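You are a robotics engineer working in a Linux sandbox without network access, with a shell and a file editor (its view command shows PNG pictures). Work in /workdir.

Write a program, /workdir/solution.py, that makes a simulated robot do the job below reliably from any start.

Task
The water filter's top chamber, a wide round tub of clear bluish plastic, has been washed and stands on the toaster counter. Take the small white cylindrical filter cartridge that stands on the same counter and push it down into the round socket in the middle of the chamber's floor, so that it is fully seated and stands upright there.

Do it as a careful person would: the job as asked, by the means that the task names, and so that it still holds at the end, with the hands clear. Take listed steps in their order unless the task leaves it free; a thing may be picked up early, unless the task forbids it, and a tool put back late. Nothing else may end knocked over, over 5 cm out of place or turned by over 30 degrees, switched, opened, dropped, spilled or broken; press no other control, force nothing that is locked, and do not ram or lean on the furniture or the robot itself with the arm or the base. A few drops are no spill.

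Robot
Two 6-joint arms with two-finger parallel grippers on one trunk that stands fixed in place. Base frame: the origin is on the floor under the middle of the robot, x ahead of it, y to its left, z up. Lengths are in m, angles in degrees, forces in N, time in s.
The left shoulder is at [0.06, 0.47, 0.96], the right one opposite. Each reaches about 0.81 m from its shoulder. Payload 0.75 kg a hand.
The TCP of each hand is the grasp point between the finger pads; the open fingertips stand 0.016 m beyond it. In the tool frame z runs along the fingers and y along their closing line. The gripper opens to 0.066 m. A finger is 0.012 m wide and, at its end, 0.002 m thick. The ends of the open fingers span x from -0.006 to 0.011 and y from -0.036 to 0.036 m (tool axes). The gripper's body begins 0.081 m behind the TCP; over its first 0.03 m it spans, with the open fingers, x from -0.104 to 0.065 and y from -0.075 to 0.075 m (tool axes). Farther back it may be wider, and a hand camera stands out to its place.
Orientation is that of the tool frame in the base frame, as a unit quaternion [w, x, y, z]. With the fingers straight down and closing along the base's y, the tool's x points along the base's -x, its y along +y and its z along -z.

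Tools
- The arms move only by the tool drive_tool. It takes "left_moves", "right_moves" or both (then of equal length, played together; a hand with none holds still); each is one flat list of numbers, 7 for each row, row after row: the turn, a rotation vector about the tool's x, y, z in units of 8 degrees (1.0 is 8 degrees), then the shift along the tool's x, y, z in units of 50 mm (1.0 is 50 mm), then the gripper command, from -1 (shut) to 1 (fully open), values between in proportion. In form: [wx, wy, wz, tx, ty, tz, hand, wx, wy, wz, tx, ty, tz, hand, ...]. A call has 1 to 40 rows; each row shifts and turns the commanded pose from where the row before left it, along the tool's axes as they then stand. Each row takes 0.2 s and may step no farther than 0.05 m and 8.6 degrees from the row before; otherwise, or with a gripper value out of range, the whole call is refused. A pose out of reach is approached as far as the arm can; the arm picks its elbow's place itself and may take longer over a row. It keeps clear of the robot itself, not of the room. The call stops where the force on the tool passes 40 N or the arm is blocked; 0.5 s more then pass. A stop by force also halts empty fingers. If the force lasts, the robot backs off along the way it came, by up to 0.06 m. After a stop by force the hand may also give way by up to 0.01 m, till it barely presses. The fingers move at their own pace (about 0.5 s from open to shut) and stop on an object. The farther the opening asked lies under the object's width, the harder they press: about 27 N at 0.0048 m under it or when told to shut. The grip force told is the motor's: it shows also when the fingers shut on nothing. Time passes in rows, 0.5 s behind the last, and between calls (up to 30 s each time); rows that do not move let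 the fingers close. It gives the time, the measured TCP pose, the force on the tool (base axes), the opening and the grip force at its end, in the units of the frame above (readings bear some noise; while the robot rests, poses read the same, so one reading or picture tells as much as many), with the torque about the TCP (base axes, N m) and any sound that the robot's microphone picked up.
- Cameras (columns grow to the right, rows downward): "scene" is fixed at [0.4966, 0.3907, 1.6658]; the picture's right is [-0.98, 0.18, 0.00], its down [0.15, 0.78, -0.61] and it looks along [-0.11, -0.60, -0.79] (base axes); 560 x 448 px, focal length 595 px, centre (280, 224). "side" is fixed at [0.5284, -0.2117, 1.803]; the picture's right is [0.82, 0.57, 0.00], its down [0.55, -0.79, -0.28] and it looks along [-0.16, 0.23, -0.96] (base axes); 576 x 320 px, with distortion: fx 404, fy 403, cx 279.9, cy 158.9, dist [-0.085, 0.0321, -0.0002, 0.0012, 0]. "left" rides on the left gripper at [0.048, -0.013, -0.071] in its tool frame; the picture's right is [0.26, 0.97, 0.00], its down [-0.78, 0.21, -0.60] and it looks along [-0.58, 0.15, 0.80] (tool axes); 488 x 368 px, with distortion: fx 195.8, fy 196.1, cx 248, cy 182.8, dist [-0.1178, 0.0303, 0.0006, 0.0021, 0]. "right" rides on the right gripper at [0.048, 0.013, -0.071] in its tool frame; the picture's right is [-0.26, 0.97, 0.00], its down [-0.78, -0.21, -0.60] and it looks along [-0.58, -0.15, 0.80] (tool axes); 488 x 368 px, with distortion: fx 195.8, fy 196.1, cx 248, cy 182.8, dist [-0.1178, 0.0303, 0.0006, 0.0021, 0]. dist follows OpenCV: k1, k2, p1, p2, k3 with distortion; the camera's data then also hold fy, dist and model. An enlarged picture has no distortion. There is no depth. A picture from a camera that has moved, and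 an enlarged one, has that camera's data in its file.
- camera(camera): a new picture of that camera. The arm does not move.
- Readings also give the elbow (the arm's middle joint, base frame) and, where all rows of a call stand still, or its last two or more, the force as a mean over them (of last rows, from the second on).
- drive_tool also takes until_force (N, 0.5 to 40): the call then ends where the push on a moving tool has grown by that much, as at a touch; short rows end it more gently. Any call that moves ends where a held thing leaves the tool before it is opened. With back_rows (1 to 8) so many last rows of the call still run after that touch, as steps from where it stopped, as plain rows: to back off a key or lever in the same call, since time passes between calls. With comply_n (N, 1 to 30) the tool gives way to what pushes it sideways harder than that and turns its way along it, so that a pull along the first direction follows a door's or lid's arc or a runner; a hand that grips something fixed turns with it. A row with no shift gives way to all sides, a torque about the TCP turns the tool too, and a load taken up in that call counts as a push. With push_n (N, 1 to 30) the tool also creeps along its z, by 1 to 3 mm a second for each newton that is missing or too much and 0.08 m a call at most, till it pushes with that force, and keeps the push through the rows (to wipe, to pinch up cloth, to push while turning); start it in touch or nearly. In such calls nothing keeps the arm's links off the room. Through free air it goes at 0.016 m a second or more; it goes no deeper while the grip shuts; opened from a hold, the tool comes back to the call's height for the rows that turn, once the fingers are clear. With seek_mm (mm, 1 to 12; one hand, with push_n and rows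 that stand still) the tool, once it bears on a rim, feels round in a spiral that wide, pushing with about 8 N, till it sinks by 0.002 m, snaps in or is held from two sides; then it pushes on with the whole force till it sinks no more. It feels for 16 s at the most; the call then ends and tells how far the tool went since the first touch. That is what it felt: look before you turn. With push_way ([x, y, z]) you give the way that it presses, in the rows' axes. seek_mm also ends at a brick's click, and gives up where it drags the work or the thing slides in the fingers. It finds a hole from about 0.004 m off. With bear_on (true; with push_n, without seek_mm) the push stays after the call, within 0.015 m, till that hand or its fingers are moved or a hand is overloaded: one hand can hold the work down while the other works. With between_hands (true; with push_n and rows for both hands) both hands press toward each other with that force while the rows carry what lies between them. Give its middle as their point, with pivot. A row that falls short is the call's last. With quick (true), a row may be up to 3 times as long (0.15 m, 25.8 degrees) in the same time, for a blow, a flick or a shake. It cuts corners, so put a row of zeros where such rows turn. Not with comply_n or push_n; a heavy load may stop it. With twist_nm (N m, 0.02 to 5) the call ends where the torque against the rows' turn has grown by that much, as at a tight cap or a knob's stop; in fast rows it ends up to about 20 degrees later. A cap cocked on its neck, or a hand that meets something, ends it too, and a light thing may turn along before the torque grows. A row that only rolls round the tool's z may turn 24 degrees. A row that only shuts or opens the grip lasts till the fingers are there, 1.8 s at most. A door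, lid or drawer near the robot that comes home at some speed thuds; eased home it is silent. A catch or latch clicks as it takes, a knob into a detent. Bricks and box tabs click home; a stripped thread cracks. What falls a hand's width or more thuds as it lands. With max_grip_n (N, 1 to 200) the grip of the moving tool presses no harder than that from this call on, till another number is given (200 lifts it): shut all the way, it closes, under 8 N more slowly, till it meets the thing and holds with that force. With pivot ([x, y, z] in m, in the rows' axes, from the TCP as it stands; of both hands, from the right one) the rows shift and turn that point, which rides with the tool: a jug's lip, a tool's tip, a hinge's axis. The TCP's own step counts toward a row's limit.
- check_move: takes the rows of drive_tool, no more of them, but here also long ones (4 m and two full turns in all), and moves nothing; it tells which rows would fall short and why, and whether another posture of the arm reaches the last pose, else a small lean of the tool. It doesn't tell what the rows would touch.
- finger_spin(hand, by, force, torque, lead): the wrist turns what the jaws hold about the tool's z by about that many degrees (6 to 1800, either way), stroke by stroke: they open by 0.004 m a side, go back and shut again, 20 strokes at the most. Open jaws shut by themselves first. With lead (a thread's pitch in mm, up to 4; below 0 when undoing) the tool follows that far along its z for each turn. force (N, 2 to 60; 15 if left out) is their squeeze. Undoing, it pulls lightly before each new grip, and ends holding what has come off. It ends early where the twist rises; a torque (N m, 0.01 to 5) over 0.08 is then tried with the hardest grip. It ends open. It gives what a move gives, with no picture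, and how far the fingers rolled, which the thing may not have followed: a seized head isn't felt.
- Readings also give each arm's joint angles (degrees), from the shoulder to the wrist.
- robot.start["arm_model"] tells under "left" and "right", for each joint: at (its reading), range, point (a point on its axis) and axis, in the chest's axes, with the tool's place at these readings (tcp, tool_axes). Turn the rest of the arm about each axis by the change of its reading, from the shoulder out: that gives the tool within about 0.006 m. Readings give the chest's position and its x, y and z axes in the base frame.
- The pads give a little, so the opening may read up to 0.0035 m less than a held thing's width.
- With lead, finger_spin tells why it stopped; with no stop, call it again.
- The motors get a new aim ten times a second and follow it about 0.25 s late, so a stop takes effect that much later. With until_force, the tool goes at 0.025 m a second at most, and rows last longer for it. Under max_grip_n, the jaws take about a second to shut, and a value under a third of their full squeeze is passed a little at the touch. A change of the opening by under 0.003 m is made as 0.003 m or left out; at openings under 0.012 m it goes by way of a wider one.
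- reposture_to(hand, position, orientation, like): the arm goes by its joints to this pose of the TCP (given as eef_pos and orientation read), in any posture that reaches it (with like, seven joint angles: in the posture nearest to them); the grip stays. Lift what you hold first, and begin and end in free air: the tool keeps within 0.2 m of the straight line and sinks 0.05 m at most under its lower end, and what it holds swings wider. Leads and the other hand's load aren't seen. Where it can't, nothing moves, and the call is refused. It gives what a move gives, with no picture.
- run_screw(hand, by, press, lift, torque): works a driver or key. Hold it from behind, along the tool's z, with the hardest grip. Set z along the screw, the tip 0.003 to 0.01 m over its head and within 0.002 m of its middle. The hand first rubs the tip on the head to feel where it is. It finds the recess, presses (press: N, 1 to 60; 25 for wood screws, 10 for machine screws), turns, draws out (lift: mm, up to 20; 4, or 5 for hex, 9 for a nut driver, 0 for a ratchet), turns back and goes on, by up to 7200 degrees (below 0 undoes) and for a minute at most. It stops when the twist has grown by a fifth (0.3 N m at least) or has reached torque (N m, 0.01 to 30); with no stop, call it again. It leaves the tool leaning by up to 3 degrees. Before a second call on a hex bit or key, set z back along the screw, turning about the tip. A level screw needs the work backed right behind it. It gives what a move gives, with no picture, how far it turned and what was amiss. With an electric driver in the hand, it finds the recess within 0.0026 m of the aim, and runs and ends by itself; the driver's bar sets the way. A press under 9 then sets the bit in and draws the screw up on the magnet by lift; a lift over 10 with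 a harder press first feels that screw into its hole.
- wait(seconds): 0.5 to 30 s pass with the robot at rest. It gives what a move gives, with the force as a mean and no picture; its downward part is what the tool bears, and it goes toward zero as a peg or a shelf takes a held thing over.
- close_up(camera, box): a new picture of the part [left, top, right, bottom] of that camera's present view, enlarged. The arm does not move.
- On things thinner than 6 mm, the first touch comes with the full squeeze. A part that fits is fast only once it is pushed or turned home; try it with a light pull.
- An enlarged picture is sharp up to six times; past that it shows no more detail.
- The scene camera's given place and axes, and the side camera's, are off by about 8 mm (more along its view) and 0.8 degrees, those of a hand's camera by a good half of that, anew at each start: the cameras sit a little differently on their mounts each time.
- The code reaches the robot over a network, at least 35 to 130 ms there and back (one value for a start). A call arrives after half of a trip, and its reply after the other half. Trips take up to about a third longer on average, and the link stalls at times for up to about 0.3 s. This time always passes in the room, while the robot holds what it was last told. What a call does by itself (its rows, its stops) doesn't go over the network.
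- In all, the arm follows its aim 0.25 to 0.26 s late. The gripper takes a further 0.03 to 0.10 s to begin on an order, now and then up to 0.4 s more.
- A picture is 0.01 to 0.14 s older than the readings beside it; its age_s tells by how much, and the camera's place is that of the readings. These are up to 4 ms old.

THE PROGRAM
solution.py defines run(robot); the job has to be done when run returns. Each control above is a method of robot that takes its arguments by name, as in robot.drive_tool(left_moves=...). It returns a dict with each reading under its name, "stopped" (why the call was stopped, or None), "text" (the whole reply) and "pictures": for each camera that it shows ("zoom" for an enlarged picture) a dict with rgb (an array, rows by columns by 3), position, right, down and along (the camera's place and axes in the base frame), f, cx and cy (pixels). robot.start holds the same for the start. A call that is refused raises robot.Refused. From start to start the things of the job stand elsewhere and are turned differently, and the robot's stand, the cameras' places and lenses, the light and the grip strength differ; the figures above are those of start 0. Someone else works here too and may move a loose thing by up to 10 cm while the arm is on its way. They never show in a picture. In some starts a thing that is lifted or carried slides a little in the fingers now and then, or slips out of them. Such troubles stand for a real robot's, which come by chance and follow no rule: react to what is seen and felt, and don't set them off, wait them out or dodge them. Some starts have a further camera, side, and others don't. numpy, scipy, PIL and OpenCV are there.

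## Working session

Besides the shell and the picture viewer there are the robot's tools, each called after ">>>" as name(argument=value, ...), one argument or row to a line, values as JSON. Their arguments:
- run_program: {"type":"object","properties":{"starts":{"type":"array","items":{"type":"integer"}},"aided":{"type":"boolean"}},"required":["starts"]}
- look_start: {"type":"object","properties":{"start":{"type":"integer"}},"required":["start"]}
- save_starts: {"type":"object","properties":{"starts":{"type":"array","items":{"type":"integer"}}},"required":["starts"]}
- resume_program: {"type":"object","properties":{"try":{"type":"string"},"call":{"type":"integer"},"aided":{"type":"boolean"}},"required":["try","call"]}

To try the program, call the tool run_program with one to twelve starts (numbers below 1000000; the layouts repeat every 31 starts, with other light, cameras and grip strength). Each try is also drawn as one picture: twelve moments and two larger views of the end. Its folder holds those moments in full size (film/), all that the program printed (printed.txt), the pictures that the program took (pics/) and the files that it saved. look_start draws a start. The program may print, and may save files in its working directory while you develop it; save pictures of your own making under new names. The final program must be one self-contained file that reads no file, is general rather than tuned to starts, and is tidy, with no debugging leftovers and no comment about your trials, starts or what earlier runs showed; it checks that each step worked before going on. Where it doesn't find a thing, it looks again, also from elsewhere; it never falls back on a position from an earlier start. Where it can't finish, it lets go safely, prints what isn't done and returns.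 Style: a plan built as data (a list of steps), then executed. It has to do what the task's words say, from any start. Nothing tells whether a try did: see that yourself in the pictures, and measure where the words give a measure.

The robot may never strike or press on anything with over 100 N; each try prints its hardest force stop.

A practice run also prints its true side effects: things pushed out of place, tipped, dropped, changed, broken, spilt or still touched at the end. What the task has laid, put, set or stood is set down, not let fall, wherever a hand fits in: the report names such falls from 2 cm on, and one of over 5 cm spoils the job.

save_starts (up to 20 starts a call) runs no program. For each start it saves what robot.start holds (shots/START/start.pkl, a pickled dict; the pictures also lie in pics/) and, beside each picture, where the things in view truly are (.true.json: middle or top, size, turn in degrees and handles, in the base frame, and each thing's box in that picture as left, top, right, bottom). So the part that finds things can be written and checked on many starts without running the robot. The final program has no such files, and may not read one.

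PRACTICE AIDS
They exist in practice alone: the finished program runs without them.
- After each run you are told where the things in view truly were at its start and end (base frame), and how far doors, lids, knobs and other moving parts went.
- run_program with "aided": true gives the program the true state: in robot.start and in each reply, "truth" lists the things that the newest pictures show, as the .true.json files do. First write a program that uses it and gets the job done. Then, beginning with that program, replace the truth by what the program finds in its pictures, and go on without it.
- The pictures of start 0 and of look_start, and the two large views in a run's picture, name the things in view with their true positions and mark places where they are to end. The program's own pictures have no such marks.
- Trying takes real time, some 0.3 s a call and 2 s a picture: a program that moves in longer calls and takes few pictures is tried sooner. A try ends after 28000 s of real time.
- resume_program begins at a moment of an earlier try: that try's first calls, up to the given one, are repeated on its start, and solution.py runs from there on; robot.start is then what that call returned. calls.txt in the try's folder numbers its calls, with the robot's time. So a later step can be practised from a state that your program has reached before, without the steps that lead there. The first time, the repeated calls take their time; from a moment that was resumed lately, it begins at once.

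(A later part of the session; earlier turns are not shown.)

```bash
cd /workdir; cat dev/vis.py
```

```text
import itertools
import re
from functools import partial

import cv2
import numpy as np
from scipy.spatial.transform import Rotation

UP = np.array([0.0, 0.0, 1.0])

# Cartridge: (radius, height) of its foot, seal, shoulder, knob base and knob top.
PROFILE = np.array([[0.0197, 0.0], [0.0228, 0.0508], [0.0214, 0.0557],
                    [0.0116, 0.0607], [0.0077, 0.075]])
FACETS = 14
# Finger: (x, distance outward from its pad, z) in the tool frame.
FINGER = np.array([[-0.0225, 0.0057, -0.040], [-0.0019, 0.0, 0.0165], [0.0082, 0.0, 0.0165],
                   [0.0082, 0.0012, 0.0165], [0.019, 0.027, -0.040]])


def turn(vector):
    return Rotation.from_rotvec(vector).as_matrix()


def unit(v):
    return v / np.maximum(np.linalg.norm(v, axis=-1, keepdims=True), 1e-12)


def circle(radius, height, angles):
    return np.stack(np.broadcast_arrays(radius * np.cos(angles), radius * np.sin(angles), height), -1)


class View:
    """A picture with its camera, and the part of it that the fingers leave free."""

    def __init__(self, picture):
        self.rgb = picture['rgb']
        self.eye = np.array(picture['position'], float)
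        self.axes = np.column_stack([picture[k] for k in ('right', 'down', 'along')])
        self.focal = np.array([picture['f'], picture.get('fy', picture['f'])])
        self.middle = np.array([picture['cx'], picture['cy']]) - 0.5
        self.dist = picture.get('dist', np.zeros(5))
        self.log = cv2.GaussianBlur(np.log(self.rgb.astype(np.float32) + 25), (0, 0), 0.9)
        self.free = np.ones(self.rgb.shape[:2], np.float32)

    def project(self, points):
        local = (points - self.eye) @ self.axes
        x, y = np.moveaxis(local[..., :2] / np.maximum(local[..., 2:], 1e-3), -1, 0)
        k1, k2, p1, p2, k3 = self.dist
        r2 = np.minimum(x * x + y * y, 4)
        scale = 1 + r2 * (k1 + r2 * (k2 + r2 * k3))
        bent = [x * scale + 2 * p1 * x * y + p2 * (r2 + 2 * x * x),
                y * scale + 2 * p2 * x * y + p1 * (r2 + 2 * y * y)]
        return self.middle + self.focal * np.stack(bent, -1)

    def ray(self, pixels):
        lens = np.array([[self.focal[0], 0, self.middle[0]], [0, self.focal[1], self.middle[1]], [0, 0, 1]])
        flat = cv2.undistortPoints(np.reshape(pixels, (-1, 1, 2)).astype(float), lens, np.array(self.dist, float))[:, 0]
        return unit(np.column_stack([flat, np.ones(len(flat))]) @ self.axes.T)


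def sample(image, pixels, border=cv2.BORDER_CONSTANT):
    grid = np.clip(pixels, -1e4, 1e4).astype(np.float32).reshape(-1, pixels.shape[-2], 2)
    parts = [cv2.remap(image, grid[i:i + 30000], None, cv2.INTER_LINEAR, borderMode=border)
             for i in range(0, len(grid), 30000)]
    return np.concatenate(parts).reshape(pixels.shape[:-1] + image.shape[2:])


class Edges:
    """Points on the edges of a model, in its own frame.

    tint is the change of colour from inside to outside, or zero where any change counts."""

    def __init__(self):
        self.parts = []

    def add(self, name, starts, ends, inside, tint=(0, 0, 0), weight=1.0, steps=3):
        share = (np.arange(steps)[:, None, None] + 0.5) / steps
        points = (starts + share * (ends - starts)).reshape(-1, 3)
        count = len(points)
        self.parts.append((points, np.tile(unit(ends - starts), (steps, 1)),
                           np.broadcast_to(inside, (steps, len(starts), 3)).reshape(-1, 3),
                           np.tile(np.array(tint, float), (count, 1)), np.full(count, weight), np.full(count, name)))

    def seen(self, test=None):
        columns = [np.concatenate(column) for column in zip(*self.parts)]
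        keep = test(columns[0], columns[5]) if test else slice(None)
        self.points, self.tangent, self.inside, self.tint, self.weight, self.name = (c[keep] for c in columns)
        return self


def cartridge_edges(eye):
    """The edges of the cartridge that show from eye (given in its frame)."""
    angles = np.arange(FACETS) * 2 * np.pi / FACETS
    rings = [circle(radius, height, angles) for radius, height in PROFILE]
    edges = Edges()
    for level, name, tint, weight in ((0, 'foot', (0, 0, 0), 0.7), (1, 'seal', (1, 0.5, 0), 1.0),
                                      (2, 'shoulder', (0, 0, 0), 0.7), (3, 'neck', (0, 0, 0), 0.5),
                                      (4, 'knob', (0, 0, 0), 1.0)):
        edges.add(name, rings[level], np.roll(rings[level], -1, 0), PROFILE[level, 1] * UP, tint, weight)
    under_seal = circle(PROFILE[2, 0], PROFILE[1, 1] - 0.002, angles)
    for low, high in ((rings[0], under_seal), (rings[3], rings[4])):
        facing = np.sum(np.cross(np.roll(low, -1, 0) - low, high - low) * (eye - low), 1) > 0
        outline = facing != np.roll(facing, 1)
        if outline.any():
            edges.add('side', low[outline], high[outline], high[0, 2] * UP, weight=0.7, steps=6)

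    def unhidden(points, names):
        path = points[:, None] + np.geomspace(0.002, 0.08, 30)[:, None] * unit(eye - points)[:, None]
        width = np.interp(path[..., 2], [0, 0.049, *PROFILE[1:, 1]], [PROFILE[0, 0], PROFILE[2, 0], *PROFILE[1:, 0]], 0, 0)
        clear = ~(np.hypot(path[..., 0], path[..., 1]) < 0.972 * width).any(1)
        far_side = np.sum(unit(points[:, :2]) * unit(eye - points)[:, :2], 1) < -0.22 * unit(eye - points)[:, 2]
        return clear & ((names != 'shoulder') | far_side) & ((names != 'seal') | ~far_side)

    return edges.seen(unhidden)


def match_edges(view, edges, place, axes, reach):
    """Looks across each model edge for the picture's edge: its pixel, the normal and a strength."""
    pixels = view.project(place + edges.points @ axes.T)
    along = unit(view.project(place + (edges.points + 1e-4 * edges.tangent) @ axes.T) - pixels)
    normal = along[:, ::-1] * [1, -1]
    normal *= np.where(np.sum(normal * (pixels - view.project(place + edges.inside @ axes.T)), 1) < 0, -1, 1)[:, None]
    steps = np.arange(-int(reach) - 2, int(reach) + 3)
    line = pixels[:, None] + steps[:, None] * normal[:, None]
    colours = np.mean([sample(view.log, line + k * along[:, None], cv2.BORDER_REPLICATE) for k in (-1.5, 0, 1.5)], 0)
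    change = (colours[:, 2:] - colours[:, :-2]) / 2
    signed = np.einsum('nsc,nc->ns', change, unit(edges.tint))
    response = np.where(edges.tint.any(1)[:, None], np.maximum(signed, 0), np.linalg.norm(change, axis=2))
    free = sample(view.free, line) > 0.99
    left, mid, right = response[:, :-2], response[:, 1:-1], response[:, 2:]
    peak = (mid >= left) & (mid > right) & free[:, 2:-2]
    best = np.argmax(peak * np.sqrt(mid) * np.exp(-0.5 * (steps[2:-2] / reach) ** 2), 1)
    left, mid, right, peak = (a[np.arange(len(best)), best] for a in (left, mid, right, peak))
    offset = steps[2:-2][best] + 0.5 * (left - right) / np.minimum(left - 2 * mid + right, -1e-9) * peak
    shown = free[:, len(steps) // 2]
    return pixels + offset[:, None] * normal, normal, mid * peak * shown, shown


class Fit:
    """The pose of a model that best lays its edges on those of a picture.

    spread is how far the pose may be from the guess: three lengths and three angles (degrees) about pivot."""

    def __init__(self, view, model, place, axes, spread, reaches, pivot=np.zeros(3)):
        spread = np.r_[spread[:3], np.radians(spread[3:])]
        centre = place + axes @ pivot

        def posed(x):
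            turned = turn(x[3:] * spread[3:]) @ axes
            return centre + x[:3] * spread[:3] - turned @ pivot, turned

        def misfit(x):
            place, axes = posed(x)
            return np.sum((view.project(place + edges.points @ axes.T) - found) * normal, 1)

        x = np.zeros(6)
        for reach in reaches:
            self.place, self.axes = posed(x)
            edges = model((view.eye - self.place) @ self.axes)
            found, normal, strength, shown = match_edges(view, edges, self.place, self.axes, reach)
            trust = edges.weight * np.minimum(strength / 0.03, 1)
            for _ in range(4):
                error = misfit(x)
                slope = np.column_stack([(misfit(x + 1e-3 * e) - error) / 1e-3 for e in np.eye(6)])
                weight = trust / (1 + (error / (0.35 * reach)) ** 2) / (0.5 * reach) ** 2
                x -= np.linalg.solve((slope.T * weight) @ slope + np.eye(6), (slope.T * weight) @ error + x)
        self.place, self.axes = posed(x)
        self.up = self.axes[:, 2]
        self.names = edges.name[shown]
        self.hits = ((np.abs(misfit(x)) < 0.6 * reaches[-1]) & (strength > 0.012))[shown]
        self.debug = (edges, found, normal, strength, shown, misfit(x))

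    def share(self, *names):
        """The share of the named edges' visible points that lie on an edge of the picture."""
        chosen = np.isin(self.names, names) if names else np.ones(len(self.names), bool)
        return self.hits[chosen].sum() / max(chosen.sum(), 10)


def seal_image(view, width):
    """Bright where a thin dark blue line of about that width (px) runs."""
    size = 2 * int(np.ceil(width + 1.5)) + 1
    kernel = cv2.getStructuringElement(cv2.MORPH_ELLIPSE, (size, size))
    blue = cv2.morphologyEx(view.log[..., 2] - view.log[..., 0], cv2.MORPH_TOPHAT, kernel)
    dark = cv2.morphologyEx(view.log[..., 0], cv2.MORPH_BLACKHAT, kernel)
    return np.sqrt(np.clip(np.minimum(2 * blue, dark) - 0.05, 0, 0.5)) * view.free


def seal_guesses(view, places, count=3):
    """The places (of the foot) that best fit the blue seal of an upright cartridge, with their scores."""
    distance = np.linalg.norm(places + PROFILE[1, 1] * UP - view.eye, axis=1)
    scale = view.focal[0] / np.median(distance)
    image = cv2.GaussianBlur(seal_image(view, 0.003 * scale), (0, 0), 0.0007 * scale)
    bearing = np.arctan2(*(view.eye - places)[:, 1::-1].T)
    angles = bearing[:, None] + np.radians(np.linspace(-85, 85, 18))
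    on, within, beyond = (sample(image, view.project(places[:, None] + circle(radius, PROFILE[1, 1], angles)))
                          for radius in (0.0220, 0.0160, 0.0290))
    score = np.mean(on - 0.5 * (within + beyond), 1)
    guesses = []
    for _ in range(count):
        best = np.argmax(score)
        guesses.append((score[best], places[best]))
        score[np.linalg.norm(places - places[best], axis=1) < 0.03] = -1
    return guesses


def grid(middle, spans, steps):
    lines = [np.arange(-round(s / d), round(s / d) + 1) * d for s, d in zip(spans, steps)]
    return middle + np.stack(np.meshgrid(*lines), -1).reshape(-1, 3)


def tipping(start, end):
    """The least turn that takes the direction start to end."""
    return turn(unit(np.cross(start, end)) * np.arccos(np.clip(start @ end, -1, 1)))


def fit_cartridge(view, guesses, tilt=5.0):
    """The best fit from these guesses (foot, axis)."""
    def refine(place, axes):
        scale = view.focal[0] / np.linalg.norm(place + PROFILE[1, 1] * axes[:, 2] - view.eye)
        reaches = np.maximum(scale * np.array([0.003, 0.002, 0.0012, 0.0008, 0.0005]), 2)
        return Fit(view, cartridge_edges, place, axes, [0.01, 0.01, 0.01, tilt, tilt, 15], reaches, PROFILE[1, 1] * UP)

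    best = max((refine(place, tipping(UP, up)) for place, up in guesses), key=Fit.share)
    spins = np.arange(3) * 2 * np.pi / FACETS / 3
    return max([best] + [refine(best.place, best.axes @ turn(spin * UP)) for spin in spins], key=Fit.share)


def finger_corners(opening, side):
    return FINGER * [1, side, 1] + [0, side * opening / 2, 0]


def finger_edges(opening):
    """The outline of both fingers as the hand's camera sees it, in the tool frame."""
    edges = Edges()
    for side in (-1, 1):
        corners = finger_corners(opening, side)
        inside = np.array([0.003, side * (opening / 2 + 0.001), 0.0])
        for start, end, steps in ((1, 0, 24), (1, 2, 8), (3, 4, 24)):
            edges.add('finger', corners[[start]], corners[[end]], inside, (1, 1, 1), steps=steps)
    return edges.seen()


def fit_fingers(view, place, axes, opening):
    """The tool's pose as the picture shows it, near the pose that was read."""
    edges = finger_edges(opening)
    scale = view.focal[0] / 0.1
    sight = tipping(UP, unit(place - view.eye))
    shifts = place + grid(np.zeros(3), [0.014, 0.014, 0.03], [0.0012, 0.0012, 0.002]) @ sight.T
    bright = cv2.GaussianBlur(np.minimum(view.log.mean(2), np.log(130)), (0, 0), 0.0005 * scale)
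    across = unit(np.cross(edges.tangent, edges.points - (view.eye - place) @ axes))
    across *= np.sign(np.sum(across * (edges.points - edges.inside), 1))[:, None]
    outside, inside = (sample(bright, view.project(shifts[:, None] + (edges.points + k * across) @ axes.T), cv2.BORDER_REPLICATE)
                       for k in (0.0012, -0.0012))
    guess = shifts[np.argmax(np.mean(outside - inside, 1))]
    return Fit(view, lambda eye: edges, guess, axes, [0.005] * 3 + [0.6] * 3,
               np.maximum(scale * np.array([0.002, 0.001, 0.0005]), 2), (view.eye - guess) @ axes)


# Chamber: (radius, height) of its base, floor, socket (inside and outside) and rim.
TUB = {'base': (0.0945, 0.0), 'floor': (0.0918, 0.001), 'bore': (0.0254, 0.021), 'socket': (0.029, 0.021),
       'rim': (0.096, 0.090)}


def hide(view, corners):
    """Marks the convex hull of the corners as covered."""
    outline = cv2.convexHull(np.clip(view.project(corners), -5e3, 5e3).astype(np.int32))
    cv2.fillConvexPoly(view.free, outline, 0)
    cv2.polylines(view.free, [outline], True, 0, 5)


def hide_fingers(view, place, axes, opening):
    for side in (-1, 1):
        corners = finger_corners(opening, side)
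        root = np.array([[-0.031, 0.008, -0.062], [0.020, 0.037, -0.062], [0.024, 0.007, -0.040], [0.024, 0.029, -0.040],
                         [-0.031, 0.008, -0.08], [0.005, 0.037, -0.08]])
        root = root * [1, side, 1] + [0, side * opening / 2, 0]
        hide(view, place + np.vstack([corners, root[:2]]) @ axes.T)
        hide(view, place + root @ axes.T)
    hide(view, place + np.array([[x, y, z] for x, z in ((-0.021, -0.068), (-0.021, -0.09)) for y in (-0.06, 0, 0.06)]) @ axes.T)


def hide_cartridge(view, place, axes):
    angles = np.arange(FACETS) * 2 * np.pi / FACETS
    hide(view, place + np.vstack([circle(radius, height, angles) for radius, height in PROFILE]) @ axes.T)


def tub_edges(eye):
    """The edges of the chamber that show from eye (given in its frame)."""
    angles = np.arange(96) * 2 * np.pi / 96
    edges = Edges()
    for name, tint, weight, every in (('rim', (-1, 0, 1), 1, 1), ('base', (0, 0, 0), 0.5, 1), ('floor', (0, 0, 0), 1, 1),
                                      ('socket', (-1, -1, -1), 1, 3), ('bore', (1, 1, 1), 1, 3)):
        ring = circle(*TUB[name], angles[::every])
        across = 1e-4 * np.cross(UP, ring)
        edges.add(name, ring - across, ring + across, TUB[name][1] * UP, -np.array(tint) if name == 'rim' else tint, weight, 1)

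    def unhidden(points, names):
        radius, height = TUB['rim']
        beyond = unit(points[:, :2]) @ eye[:2] - radius
        at_rim = points + (eye - points) * ((height - points[:, 2:]) / (eye[2] - points[:, 2:]))
        through_top = np.hypot(*at_rim[:, :2].T) < radius - 0.012
        return np.select([names == 'rim', names == 'base'], [beyond < -0.005, beyond > 0.03], through_top)

    return edges.seen(unhidden)


def tub_guess(view, places):
    """The place (of the base) whose outline best parts blue from not blue, with its score."""
    scale = view.focal[0] / np.median(np.linalg.norm(places - view.eye, axis=1))
    blue = cv2.GaussianBlur(view.log[..., 2] - view.log[..., 0], (0, 0), min(0.002 * scale, 2))
    angles = np.arange(40) * 2 * np.pi / 40
    radius, height = TUB['rim']
    facing = (view.eye - places) @ circle(1, 0, angles).T > radius
    within, beyond = (view.project(places[:, None] + circle(radius * k, height * ~facing, angles)) for k in (0.92, 1.06))
    shown = (sample(view.free, within) > 0.99) & (sample(view.free, beyond) > 0.99)
    step = np.clip(sample(blue, within) - sample(blue, beyond), -0.12, 0.12) * shown
    score = step.sum(1) / np.sqrt(len(angles) * np.maximum(shown.sum(1), 12)) / 0.12
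    return score.max(), places[np.argmax(score)]


def fit_tub(view, place, up=UP, tilt=4.0, reach=0.008):
    scale = view.focal[0] / np.linalg.norm(place + 0.05 * UP - view.eye)
    reaches = np.maximum(scale * np.geomspace(reach, 0.002, 6), 2)
    return Fit(view, tub_edges, place, turn(np.cross(UP, up)), [0.015] * 3 + [tilt, tilt, 1], reaches, TUB['rim'][1] * UP)
```

```bash
cd /workdir; sed -n 1,430p dev/act.py
```

```text
SHOULDER = np.array([0.06, 0.47, 0.96])
WRIST = 0.2                             # from the TCP back to the wrist
STRETCH = 0.577                         # farthest from its shoulder that the wrist works well
EASY_STRETCH = 0.555
WORKTOP = 0.91                          # usual height of a counter, where searches begin
PAD = np.array([0.003, 0.0, 0.005])     # middle of the pads in the tool frame
FINGERS_DOWN = np.diag([1.0, -1.0, -1.0])
SWING = 13.0                            # least angle of the hand off the arm's plane, for the wrist's stops
OPEN, LOOSE, SHUT = 0.066, 0.058, 0.0   # openings of the fingers
SEAT, COLLAR = 0.011, 0.024             # heights of the socket's floor and top over the chamber's base
KNOB = 0.067                            # height on the cartridge at which its knob is held
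LOWEST_GRIP, HIGHEST_GRIP = 0.04, 0.047  # heights at which its body is held
MOST_TILT = 21
PUSH = 32.0                             # N
ATTEMPTS = 7


class Setback(Exception):
    """A step did not work; the job is made safe, looked over and planned anew."""


def hand_axes(bearing, lean, roll=0.0):
    """Fingers down, then leaning towards the bearing, with the camera on top."""
    return Rotation.from_euler('ZXY', [bearing, roll, -lean], degrees=True).as_matrix() @ FINGERS_DOWN


def ahead(axes):
    """The level direction in which the hand leans."""
    return unit(np.cross(axes[:, 1], -UP))


def leaning(axes, angle):
    return turn(np.radians(angle) * axes[:, 1]) @ axes


def apart(a, b):
    return np.hypot(*(a - b)[:2])


def hand_outline(opening):
    """Points along the hand's lower edges, in the tool frame."""
    half = opening / 2
    lines = [((-0.003, half + 0.002, 0.016), (-0.027, half + 0.026, -0.048)),
             ((-0.020, half + 0.026, -0.048), (-0.020, half + 0.026, -0.081)),
             ((-0.025, 0.052, -0.06), (-0.025, 0.052, -0.09)),
             ((-0.021, 0.0, -0.081), (-0.021, 0.075, -0.081)),
             ((-0.021, 0.075, -0.081), (-0.021, 0.075, -0.105)),
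             ((-0.029, 0.0, -0.092), (-0.029, 0.035, -0.092)),
             ((-0.029, 0.025, -0.102), (-0.104, 0.025, -0.102)),
             ((-0.029, 0.0, -0.102), (-0.104, 0.0, -0.102))]
    points = np.vstack([np.linspace(a, b, 20) for a, b in lines])
    return np.vstack([points, points * [1, -1, 1]])


def headroom(place, axes, tub, opening, margin=0.002):
    """How high over the chamber's rim those parts of the hand are that come within margin of its wall."""
    points = place + hand_outline(opening) @ axes.T - tub
    radius, height = TUB['rim']
    at_wall = np.abs(np.hypot(*points[:, :2].T) - radius + 0.002) < 0.002 + margin
    return np.min(points[at_wall, 2] - height, initial=1.0)


class Arm:
    """One arm with its camera. Its poses are the readings, levelled by what the camera has seen."""

    def __init__(self, job, side):
        self.job, self.side = job, side
        self.sign = 1 if side == 'left' else -1
        self.shoulder = SHOULDER * [1, self.sign, 1]
        self.aim = self.reading()[1]
        self.skew = np.eye(3)
        self.mount, self.mount_quality = np.zeros(3), 0.0
        self.grip = OPEN
        self.held = None                # foot and axis of the cartridge in the tool frame
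        self.carry = self.aim           # the hand's axes with it, kept steady against the joints' friction
        self.lens = View(job.robot.camera(camera=side)['pictures'][side])
        self.eye, self.gaze = (self.lens.eye - self.place) @ self.axes, self.axes.T @ self.lens.axes

    def reading(self):
        w, x, y, z = self.job.reply[self.side + '_orientation']
        return np.array(self.job.reply[self.side + '_eef_pos']), Rotation.from_quat([x, y, z, w]).as_matrix()

    @property
    def place(self):
        return self.reading()[0]

    @property
    def axes(self):
        return self.skew @ self.reading()[1]

    @property
    def opening(self):
        return self.job.reply[self.side + '_gripper_width']

    @property
    def force(self):
        return np.array(self.job.reply[self.side + '_contact_force'])

    def held_pose(self):
        """The foot and the axis of the held cartridge."""
        foot, axis = self.held
        return self.place + self.axes @ foot, self.axes @ axis

    def bearing(self, place):
        return np.degrees(np.arctan2(*(place - self.shoulder)[1::-1]))

    def stance(self, place, lean, swing=SWING):
        """The hand's axes for working at a place, swung towards the arm's own side."""
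        return hand_axes(self.bearing(place) + self.sign * swing, lean)

    def angles(self, place, axes):
        """Swing (0 to 360, between the wrist's stops), lean and roll of the hand."""
        bearing, roll, pitch = Rotation.from_matrix(axes @ FINGERS_DOWN).as_euler('ZXY', degrees=True)
        return np.array([self.sign * (bearing - self.bearing(place)) % 360, -pitch, roll])

    def wrist(self, place, axes):
        return place - WRIST * self.skew.T @ axes[:, 2] - self.shoulder

    def stretch(self, place, axes):
        return np.linalg.norm(self.wrist(place, axes))

    def drawn_in(self, place, axes):
        """The place, moved level towards the shoulder till it is in easy reach."""
        wrist = self.wrist(place, axes)
        excess = np.hypot(*wrist[:2]) - np.sqrt(EASY_STRETCH ** 2 - wrist[2] ** 2)
        return place - max(excess, 0) * unit(wrist * [1, 1, 0])

    def leaned(self, place, axes):
        """The axes, leaning as much farther as the reach demands."""
        for extra in np.arange(0, 25, 0.5):
            if self.stretch(place, leaning(axes, extra)) < STRETCH:
                break
        return leaning(axes, extra)

    def least_lean(self, pad, limit=STRETCH):
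        """The steepest lean at which the pads reach a place."""
        for lean in range(40, 66):
            axes = self.stance(pad, lean)
            if self.stretch(pad - axes @ PAD, axes) < limit:
                break
        return lean

    def drive(self, rows, **options):
        """Plays rows of (turn in degrees, shift in m), both in the commanded tool frame."""
        for first in range(0, len(rows), 40):
            moves = [float(x) for turned, shift in rows[first:first + 40]
                     for x in (*turned / 8, *shift / 0.05, 2 * self.grip / OPEN - 1)]
            self.job.reply = self.job.robot.drive_tool(**{self.side + '_moves': moves}, **options)
            if self.job.reply['stopped']:
                self.aim = self.reading()[1]
                return self.job.reply['stopped']
            for turned, _ in rows[first:first + 40]:
                self.aim = self.aim @ turn(np.radians(turned))

    def shift(self, way, count, **options):
        return self.drive([(np.zeros(3), self.aim.T @ way / count)] * count, **options)

    def move(self, place, axes=None, step=0.03):
        """Commands the way from where the tool is to the pose; the soft joints may stop short of it."""
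        axes = self.axes if axes is None else axes
        start, lead = self.place, self.aim @ self.axes.T
        first, last = self.angles(start, self.axes), self.angles(place, axes)
        last[0] = np.clip(last[0], 2, 358)
        for count in itertools.count(int(np.linalg.norm(place - start) / step) + 1):
            aims = [self.aim]
            for share in np.arange(1, count + 1) / count:
                swing, lean, roll = first + share * (last - first)
                aims.append(lead @ hand_axes(self.bearing(start + share * (place - start)) + self.sign * swing, lean, roll))
            turns = Rotation.from_matrix([a.T @ b for a, b in zip(aims, aims[1:])]).as_rotvec(degrees=True)
            if np.linalg.norm(turns, axis=1).max() < min(7, 300 * step):
                break
        rows = [(turned, aim.T @ (place - start) / count) for turned, aim in zip(turns, aims)]
        if stopped := self.drive(rows):
            raise Setback(f'the {self.side} arm was stopped: {stopped}')

    def settle(self, place, axes, step, within):
        for _ in range(4):
            self.move(place, axes, step)
            if np.linalg.norm(self.place - place) < within:
                break

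        self.grip = opening
        self.shift(np.zeros(3), 2)

    def view(self, around=None, span=0.0):
        """A picture from the hand, enlarged if a place is given, with the fingers masked."""
        place, axes = self.reading()
        if around is None:
            view = View(self.job.robot.camera(camera=self.side)['pictures'][self.side])
        else:
            self.lens.eye, self.lens.axes = place + self.axes @ (self.eye - self.mount), self.axes @ self.gaze
            view = self.job.close_up(self.side, self.lens, around, span)
        view.eye = place + self.skew @ (view.eye - place - axes @ self.mount)
        view.axes = self.skew @ view.axes
        hide_fingers(view, place, self.axes, self.opening)
        return view

    def find_fingers(self):
        """Measures where the camera truly sits, from the open fingertips in its picture."""
        if self.mount_quality < 0.9:
            view = self.view(self.place + 0.008 * self.axes[:, 2], 0.062)
            view.free[:] = 1
            fit = fit_fingers(view, self.place, self.axes, self.opening)
            if fit.share() > max(self.mount_quality, 0.6):
                self.mount, self.mount_quality = self.mount + self.axes.T @ (fit.place - self.place), fit.share()

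    def level(self, fit):
        """Takes the fitted thing as standing upright, corrects the readings by it and gives its place."""
        correction = tipping(fit.up, UP)
        self.skew = correction @ self.skew
        return self.place + correction @ (fit.place - self.place)


class Job:
    """What is known of the chamber (tub) and the cartridge, and the steps that a plan is made of."""

    def __init__(self, robot):
        self.robot, self.reply = robot, robot.start
        self.arms = [Arm(self, 'right'), Arm(self, 'left')]
        self.tub = self.cartridge = self.taken_from = None

    # Looking

    def close_up(self, camera, view, around, span):
        """An enlarged picture that reaches span (m) to either side of a place."""
        size = np.array(view.rgb.shape[1::-1])
        half = size / size[0] * np.clip(view.focal[0] * span / np.linalg.norm(around - view.eye), size[0] / 12, size[0] / 2)
        middle = np.clip(view.project(around), half, size - half)
        box = [int(x) for x in np.r_[middle - half, middle + half]]
        return View(self.robot.close_up(camera=camera, box=box)['pictures']['zoom'])

    def search_tub(self, view, places):
        score, place = tub_guess(view, places)
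        fit = fit_tub(view, tub_guess(view, grid(place, [0.012, 0.012, 0.024], [0.003, 0.003, 0.004]))[1])
        return fit if score > 0.3 and fit.share('rim') > 0.7 and fit.share('rim', 'floor', 'base') > 0.55 else None

    def match_cartridge(self, view, place, span, depth):
        """The upright cartridge within span of a place, and within depth of its height."""
        levels = np.arange(-depth, depth + 1e-6, 0.008)
        guesses = [seal_guesses(view, grid(place + level * UP, [span, span, 0], [0.0015] * 3), 1)[0] for level in levels]
        fit = fit_cartridge(view, [(place, UP)] + [(guess, UP) for _, guess in guesses])
        sure = fit.share() > 0.6 and fit.share() + 0.5 * fit.share('seal') > 0.9
        return fit if sure and fit.up[2] > np.cos(np.radians(12)) else None

    def search_cartridge(self, view, places, enlarge):
        pixels = view.project(places + 0.05 * UP)
        places = places[(pixels > 0).all(1) & (pixels < view.rgb.shape[1::-1]).all(1)]
        for _, guess in seal_guesses(view, places, 5) if len(places) else []:
            if fit := self.match_cartridge(enlarge(guess + 0.04 * UP, 0.08), guess, 0.03, 0.024):
                return fit

    def look_from_room(self):
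        worktop = np.array([0.62, 0.0, WORKTOP])
        for camera in ('scene', 'side'):
            if camera in self.robot.start['pictures'] and (self.tub is None or self.cartridge is None):
                view = View(self.robot.camera(camera=camera)['pictures'][camera])
                if self.tub is None and (fit := self.search_tub(view, grid(worktop, [0.3, 0.55, 0], [0.008] * 3))):
                    self.tub = np.r_[fit.place[:2], WORKTOP]
                if self.cartridge is None and (fit := self.search_cartridge(
                        view, grid(worktop, [0.3, 0.55, 0], [0.002] * 3), partial(self.close_up, camera, view))):
                    self.cartridge = np.r_[fit.place[:2], WORKTOP]

    def tub_view(self, arm):
        view = arm.view()
        if arm.held or self.cartridge is not None:
            foot, axis = arm.held_pose() if arm.held else (self.cartridge, UP)
            hide_cartridge(view, foot, tipping(UP, axis))
        return view

    def see_tub(self, arm, middle, span):
        fit = self.search_tub(self.tub_view(arm), grid(middle, [span, span, 0.012], [0.005, 0.005, 0.012]))
        if fit:
            self.tub = arm.level(fit)
        return fit

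    def track_tub(self, arm):
        """Measures the chamber anew from just above it or within it."""
        view = self.tub_view(arm)
        for reach in (0.008, 0.02):
            fit = fit_tub(view, self.tub, tilt=1.5, reach=reach)
            if fit.share() > 0.6:
                self.tub = fit.place
                return
        raise Setback('the chamber is not where it was seen')

    def see_cartridge(self, arm, middle, span, level=True):
        """Looks closely at a place, then all round it; gives the fit, if the cartridge stands there."""
        fit = self.match_cartridge(arm.view(middle + 0.045 * UP, 0.07), middle, 0.02, 0.016)
        if not fit and span:
            fit = self.search_cartridge(arm.view(), grid(middle, [span, span, 0], [0.002] * 3), arm.view)
        if fit:
            self.cartridge = arm.level(fit) if level else fit.place
        return fit

    def see_held(self, arm, must=True):
        """Checks that the cartridge is still in the fingers and measures how it sits there."""
        if arm.opening < 0.01:
            arm.held = self.cartridge = None
            raise Setback('the cartridge is not in the fingers')
        foot, axis = arm.held_pose()
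        view = arm.view(foot + PROFILE[2, 1] * axis, 0.045)
        fit = fit_cartridge(view, [(foot, axis)], 3.0)
        if fit.share() < 0.7:
            pad = arm.place + arm.axes @ PAD
            heights = (KNOB - 0.003, KNOB + 0.003) if arm.opening < 0.03 else np.arange(0.02, 0.06, 0.006)
            axes = [turn(np.radians(angle) * arm.axes[:, 1]) @ axis for angle in range(-18, 19, 6)]
            fit = max(fit, fit_cartridge(view, [(pad - h * a, a) for a in axes for h in heights]), key=Fit.share)
        if fit.share() > 0.5:
            arm.held = (fit.place - arm.place) @ arm.axes, fit.up @ arm.axes
        elif must:
            raise Setback('the cartridge is not seen in the fingers')

    def in_socket(self, arm):
        """Whether the held cartridge's foot is within the socket's mouth."""
        foot = arm.held_pose()[0]
        off, height = apart(foot, self.tub), foot[2] - self.tub[2]
        return height < COLLAR - 0.003 and off < 0.007 or height < COLLAR + 0.001 and off < 0.0018

    # Getting about

    def look_over(self, arm, place):
        axes = arm.stance(place, 58)
        arm.move(arm.drawn_in(place - 0.17 * ahead(axes) + 0.23 * UP, axes), axes)

    def park(self, arm):
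        home = np.array([0.29, arm.sign * 0.45, 1.16])
        swing, lean, _ = arm.angles(arm.place, arm.axes)
        if abs(arm.place[1]) < 0.4 or arm.place[0] > 0.42:
            arm.move(home, arm.axes if abs(lean) < 10 else arm.stance(home, lean, max(swing, 25)), 0.04)

    def bring_up(self, arm):
        """Clears the other arm away and turns this hand so that its camera is on top."""
        for other in self.arms:
            if other is not arm:
                self.park(other)
        if arm.angles(arm.place, arm.axes)[0] > 90:
            ready = np.array([0.30, arm.sign * 0.33, 1.17])
            arm.move(ready, arm.stance(ready, 0, 25), 0.04)
            arm.move(ready + 0.06 * UP, arm.stance(ready, 30, 25))

    def rise(self, arm):
        """Takes the hand straight up until it and its load are over the chamber's rim, and a little back."""
        floor = WORKTOP if self.tub is None else self.tub[2]
        for height, back in ((0.125, 0.0), (0.185, 0.04)):
            if arm.place[2] < floor + height - 0.01:
                place = np.r_[arm.place[:2], floor + height] - back * ahead(arm.axes)
                arm.settle(place, arm.leaned(place, arm.axes), 0.01, 0.012)

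    def bring_foot(self, arm, place, step):
        """Moves the held cartridge so that its foot comes to the place, as upright as reach and rim allow."""
        foot, axis = arm.held
        upright = tipping(arm.axes @ axis, UP) @ arm.axes
        upright = turn(np.radians(arm.sign * (SWING - arm.angles(place, upright)[0])) * UP) @ upright
        lowest = np.r_[place[:2], self.tub[2] + COLLAR - 0.007]
        options = []
        for tilt in np.arange(-6, 35, 0.5):
            axes = leaning(upright, tilt)
            if arm.stretch(place - axes @ foot, axes) < STRETCH:
                lacking = max(0, -headroom(lowest - axes @ foot, axes, self.tub, arm.opening))
                options.append((abs(tilt) + 1000 * lacking * (apart(place, self.tub) < 0.01), axes))
        if not options:
            raise Setback('the place is out of reach')
        axes = min(options, key=lambda option: option[0])[1]
        if (Rotation.from_matrix(arm.carry.T @ axes).magnitude() > np.radians(1.5)
                or arm.stretch(place - arm.carry @ foot, arm.carry) > STRETCH + 0.002):
            arm.carry = axes
        arm.move(place - arm.carry @ foot, arm.carry, step)

    def guide_foot(self, arm, place, step):
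        """Moves the foot to a place counted from the chamber's base, and measures both anew."""
        self.bring_foot(arm, self.tub + place, step)
        self.see_held(arm)
        self.track_tub(arm)

    def close_on(self, arm, axes, height):
        """Brings the pads to that height on the standing cartridge and shuts them."""
        for within in (0.0015, 0.002, 0.002, 0.0025, 0.003, 0.004, 0.005, 0.006):
            before = self.cartridge
            arm.move(before + height * UP - axes @ PAD, axes, 0.008)
            if not self.see_cartridge(arm, before, 0, level=False) or apart(self.cartridge, before) > 0.01:
                raise Setback('the cartridge moved between the fingers')
            if np.abs(self.cartridge + height * UP - arm.place - arm.axes @ PAD).max() < within:
                break
        else:
            raise Setback('the fingers do not come to the cartridge')
        arm.held, arm.carry = ((self.cartridge - arm.place) @ arm.axes, UP @ arm.axes), axes
        arm.set_grip(SHUT)
        self.see_held(arm)

    # Steps

    def survey(self):
        """Finds the chamber and the cartridge: from the room's cameras, else from the hands."""
        self.look_from_room()
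        if self.tub is None or self.cartridge is None:
            for arm in self.arms:
                self.park(arm)
            self.look_from_room()
        for arm in self.arms:
            for sideways in (0.1, 0.35, -0.05):
                if self.tub is None or self.cartridge is None:
                    spot = np.array([0.6, arm.sign * sideways, WORKTOP])
                    self.bring_up(arm)
                    self.look_over(arm, spot)
                    if self.tub is None:
                        self.see_tub(arm, spot, 0.25)
                    if self.cartridge is None:
                        self.see_cartridge(arm, spot, 0.3)
        if self.tub is None or self.cartridge is None:
            raise Setback('the %s was not found' % ('chamber' if self.tub is None else 'cartridge'))
        arm = self.nearest_arm(self.cartridge)
        self.sight_tub(arm)
        self.look_over(arm, self.cartridge)
        if not self.see_cartridge(arm, self.cartridge, 0.16, level=False):
            raise Setback('the cartridge is not where it was seen')

    def sight_tub(self, arm):
        """Brings this arm's camera over the chamber and measures the chamber by it."""
        self.bring_up(arm)
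        self.look_over(arm, self.tub)
        arm.find_fingers()
        if not self.see_tub(arm, self.tub, 0.12):
            self.tub = None
            raise Setback('the chamber is not where it was seen')

    def pick(self, arm, lean, height):
        """Closes in on the standing cartridge, looking again at each station, and takes it by its body."""
```

```bash
cd /workdir; sed -n 431,1000p dev/act.py
```

```text
        stations = [(0.09, 0.17), (0.05, 0.12), (0.02, 0.095), (0.005, height + 0.022)]
        station = 0
        for _ in range(16):
            before = self.cartridge
            if station == 0 and (axes := self.grasp_stance(arm, lean, height)) is None:
                raise Setback('the cartridge cannot be reached')
            back, up = stations[station]
            place = before - back * ahead(axes) + up * UP - axes @ PAD
            arm.move(place, arm.leaned(place, axes), 0.03 if station == 0 else 0.012)
            arm.find_fingers()
            if not self.see_cartridge(arm, before, 0.16):
                raise Setback('the cartridge is not where it was seen')
            if apart(self.cartridge, before) > 0.012:
                if station > 1:
                    self.rise(arm)
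                station = 0
            elif (station := station + 1) == len(stations):
                self.close_on(arm, axes, height)
                self.taken_from = self.cartridge
                return
        raise Setback('the cartridge does not keep still')

    def pick_for_socket(self, arm):
        lean, height = self.carrying_grip(arm)
        self.pick(arm, lean, min(height, HIGHEST_GRIP))

    def pick_to_hand_over(self, arm):
        self.pick(arm, 45, LOWEST_GRIP)

    def lift(self, arm):
        for height in (0.025, 0.125):
            place = arm.place + (self.taken_from[2] + height - arm.held_pose()[0][2]) * UP
            arm.settle(place, arm.leaned(place, arm.carry), 0.012, 0.01)
            self.see_held(arm)
        self.cartridge = None

    def carry_to_tub(self, arm):
        """Carries the cartridge to the chamber's near side and measures the chamber from there."""
        for _ in range(5):
            tub = self.tub
            axes = arm.stance(tub, 48)
            arm.move(arm.drawn_in(tub - 0.14 * ahead(axes) + 0.185 * UP, axes), axes, 0.015)
            self.see_held(arm, must=False)
            if not self.see_tub(arm, tub, 0.12):
                self.tub = None
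                self.look_from_room()
                self.tub = tub if self.tub is None else self.tub
            elif apart(self.tub, tub) < 0.01:
                return
        raise Setback('the chamber is not seen standing still')

    def enter_tub(self, arm):
        way = ahead(arm.stance(self.tub, 45))
        for back, up in ((0.06, 0.116), (0.02, 0.08), (0.0, 0.056), (0.0, 0.042)):
            self.guide_foot(arm, up * UP - back * way, 0.008)

    def lower_into_socket(self, arm):
        """Centres the foot over the socket and lowers it, to the floor or till the hand is near the rim."""
        for _ in range(20):
            foot, axis = arm.held_pose()
            off, height = apart(foot, self.tub), foot[2] - self.tub[2]
            dip = PROFILE[0, 0] * np.hypot(*axis[:2])
            lowest = max(SEAT + dip, height + 0.001 - headroom(arm.place, arm.axes, self.tub, arm.opening))
            if self.in_socket(arm) and height < lowest + 0.003:
                return
            if axis[2] < np.cos(np.radians(MOST_TILT)):
                raise Setback('the cartridge has turned too far in the fingers')
            if off < 0.004 and height < COLLAR + 0.01 and lowest > COLLAR + 0.001:
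                raise Setback('the cartridge sits too high in the fingers')
            free = self.in_socket(arm) or off < 0.002 and height < COLLAR + dip + 0.012
            self.guide_foot(arm, max(lowest - 0.001, height - 0.014 if free else COLLAR + dip + 0.005) * UP, 0.004)
        raise Setback('the cartridge did not go into the socket')

    def let_go(self, arm):
        self.cartridge = arm.held_pose()[0]
        arm.set_grip(LOOSE)
        arm.held = None

    def hold_knob(self, arm):
        """Takes the cartridge in the socket by its knob, where the fingers can bear on its shoulder."""
        knob = self.tub + (SEAT + KNOB) * UP
        axes = arm.stance(knob, max(arm.least_lean(knob), min(arm.least_lean(knob, EASY_STRETCH), 48)))
        place = knob + 0.008 * UP - axes @ PAD
        arm.settle(place, arm.leaned(place, axes), 0.008, 0.006)
        self.track_tub(arm)
        if not self.see_cartridge(arm, self.tub + SEAT * UP, 0, level=False):
            raise Setback('the cartridge does not stand in the socket')
        self.close_on(arm, axes, KNOB)
        self.track_tub(arm)

    def press(self, arm):
        """Pushes straight down till the force has grown by PUSH, and checks that the cartridge took it."""
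        for _ in range(3):
            stopped = arm.shift(-0.1 * UP, 40, until_force=PUSH)
            if not stopped:
                arm.shift(0.1 * UP, 20)
            self.see_held(arm)
            self.track_tub(arm)
            if not self.in_socket(arm):
                break
            row = re.search(r'row (\d+)', stopped or '')
            if not row or int(row[1]) >= 14:
                return
        raise Setback('the cartridge did not take a firm push')

    def set_down(self, arm):
        """Stands the cartridge beside the chamber, where both arms reach it."""
        side = np.sign(self.taken_from[1] - self.tub[1])
        spot = np.r_[self.tub[:2] + [-0.1, side * 0.106], self.taken_from[2]]
        for height, step in ((0.125, 0.015), (0.03, 0.012), (0.004, 0.006)):
            self.bring_foot(arm, spot + height * UP, step)
            self.see_held(arm, must=False)
        for _ in range(6):
            before = arm.place[2]
            arm.shift(-0.007 * UP, 2)
            if before - arm.place[2] < 0.002 and arm.held_pose()[0][2] < spot[2] + 0.012:
                break
        else:
            raise Setback('there is no counter under the cartridge')
        arm.shift(0.012 * UP, 2)
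        self.let_go(arm)

    def withdraw(self, arm):
        self.rise(arm)
        arm.set_grip(OPEN)

    def inspect(self, arm):
        """Checks from above that the cartridge stands upright on the socket's floor."""
        self.track_tub(arm)
        fit = self.see_cartridge(arm, self.tub + SEAT * UP, 0, level=False)
        if not (fit and apart(fit.place, self.tub) < 0.008 and fit.place[2] < self.tub[2] + COLLAR - 0.003
                and fit.up[2] > np.cos(np.radians(5))):
            raise Setback('the cartridge does not stand upright in the socket')

    # Planning

    def nearest_arm(self, place):
        return min(self.arms, key=lambda arm: apart(place, arm.shoulder))

    def carrying_grip(self, arm):
        """The lean at which the arm reaches the socket, and the height on the cartridge at which it then has
        to hold it for the hand to stay over the rim."""
        pad = self.tub + (COLLAR + 0.046) * UP
        lean = arm.least_lean(pad)
        axes = arm.stance(pad, lean)
        return lean, max(LOWEST_GRIP, 0.046 + 0.013 - headroom(pad - axes @ PAD, axes, self.tub, 0.044))

    def grasp_stance(self, arm, lean, height, most_extra=20):
        """The hand's axes for the cartridge on the counter: in reach, clear of the chamber, facing the counter."""
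        options = []
        for extra in range(0, most_extra + 1, 2):
            for swing in np.arange(SWING, 60, 4):
                axes = arm.stance(self.cartridge, lean + extra, swing)
                place = self.cartridge + height * UP - axes @ PAD
                gaps = [gap for gap in (0.006, 0.012, 0.02) if headroom(place, axes, self.tub, OPEN, gap) > gap / 4]
                if gaps and arm.stretch(place + 0.005 * UP, axes) < STRETCH:
                    options.append((gaps[-1] - 0.0003 * abs(arm.bearing(place) + arm.sign * swing) - 0.002 * extra, axes))
        return max(options, key=lambda option: option[0])[1] if options else None

    def plan(self):
        """The steps, each with its arm, from the present state to the end of the job."""
        first = arm = self.nearest_arm(self.cartridge)
        steps = []
        if apart(self.cartridge, self.tub) > 0.03:
            other, = (other for other in self.arms if other is not first)
            if self.carrying_grip(first)[1] > max(HIGHEST_GRIP, self.carrying_grip(other)[1] + 0.003):
                arm = other
                if self.grasp_stance(arm, *self.carrying_grip(arm), most_extra=6) is None:
                    steps += [(step, first) for step in (self.pick_to_hand_over, self.lift, self.set_down, self.withdraw)]
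                steps += [(self.sight_tub, arm)]
            steps += [(step, arm) for step in (self.pick_for_socket, self.lift, self.carry_to_tub, self.enter_tub,
                                               self.lower_into_socket, self.let_go)]
        return steps + [(step, arm) for step in (self.hold_knob, self.lower_into_socket, self.press, self.let_go,
                                                 self.withdraw, self.inspect, self.park)]

    def clearing_plan(self):
        """The steps that put down what a hand still holds and take the hands up."""
        steps = []
        for arm in self.arms:
            if arm.held and arm.opening < 0.01:
                arm.held = None
            if arm.held:
                stands = self.in_socket(arm) or arm.held_pose()[0][2] < self.tub[2] + 0.008
                steps += [(step, arm) for step in ([self.let_go] if stands else [self.rise, self.carry_to_tub, self.set_down])]
            steps += [(self.withdraw, arm)]
        return steps


def execute(plan):
    for step, arm in plan:
        step(arm)


def run(robot):
    job = Job(robot)
    for attempt in range(ATTEMPTS):
        try:
            if attempt:
                execute(job.clearing_plan())
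                job.cartridge = None
            job.survey()
            execute(job.plan())
            print('Done: the cartridge is pressed home and stands upright in the socket.')
            return
        except (Setback, robot.Refused) as setback:
            print(f'Setback: {setback}.')
    print('Not done: the cartridge is not seated in the socket.')
```

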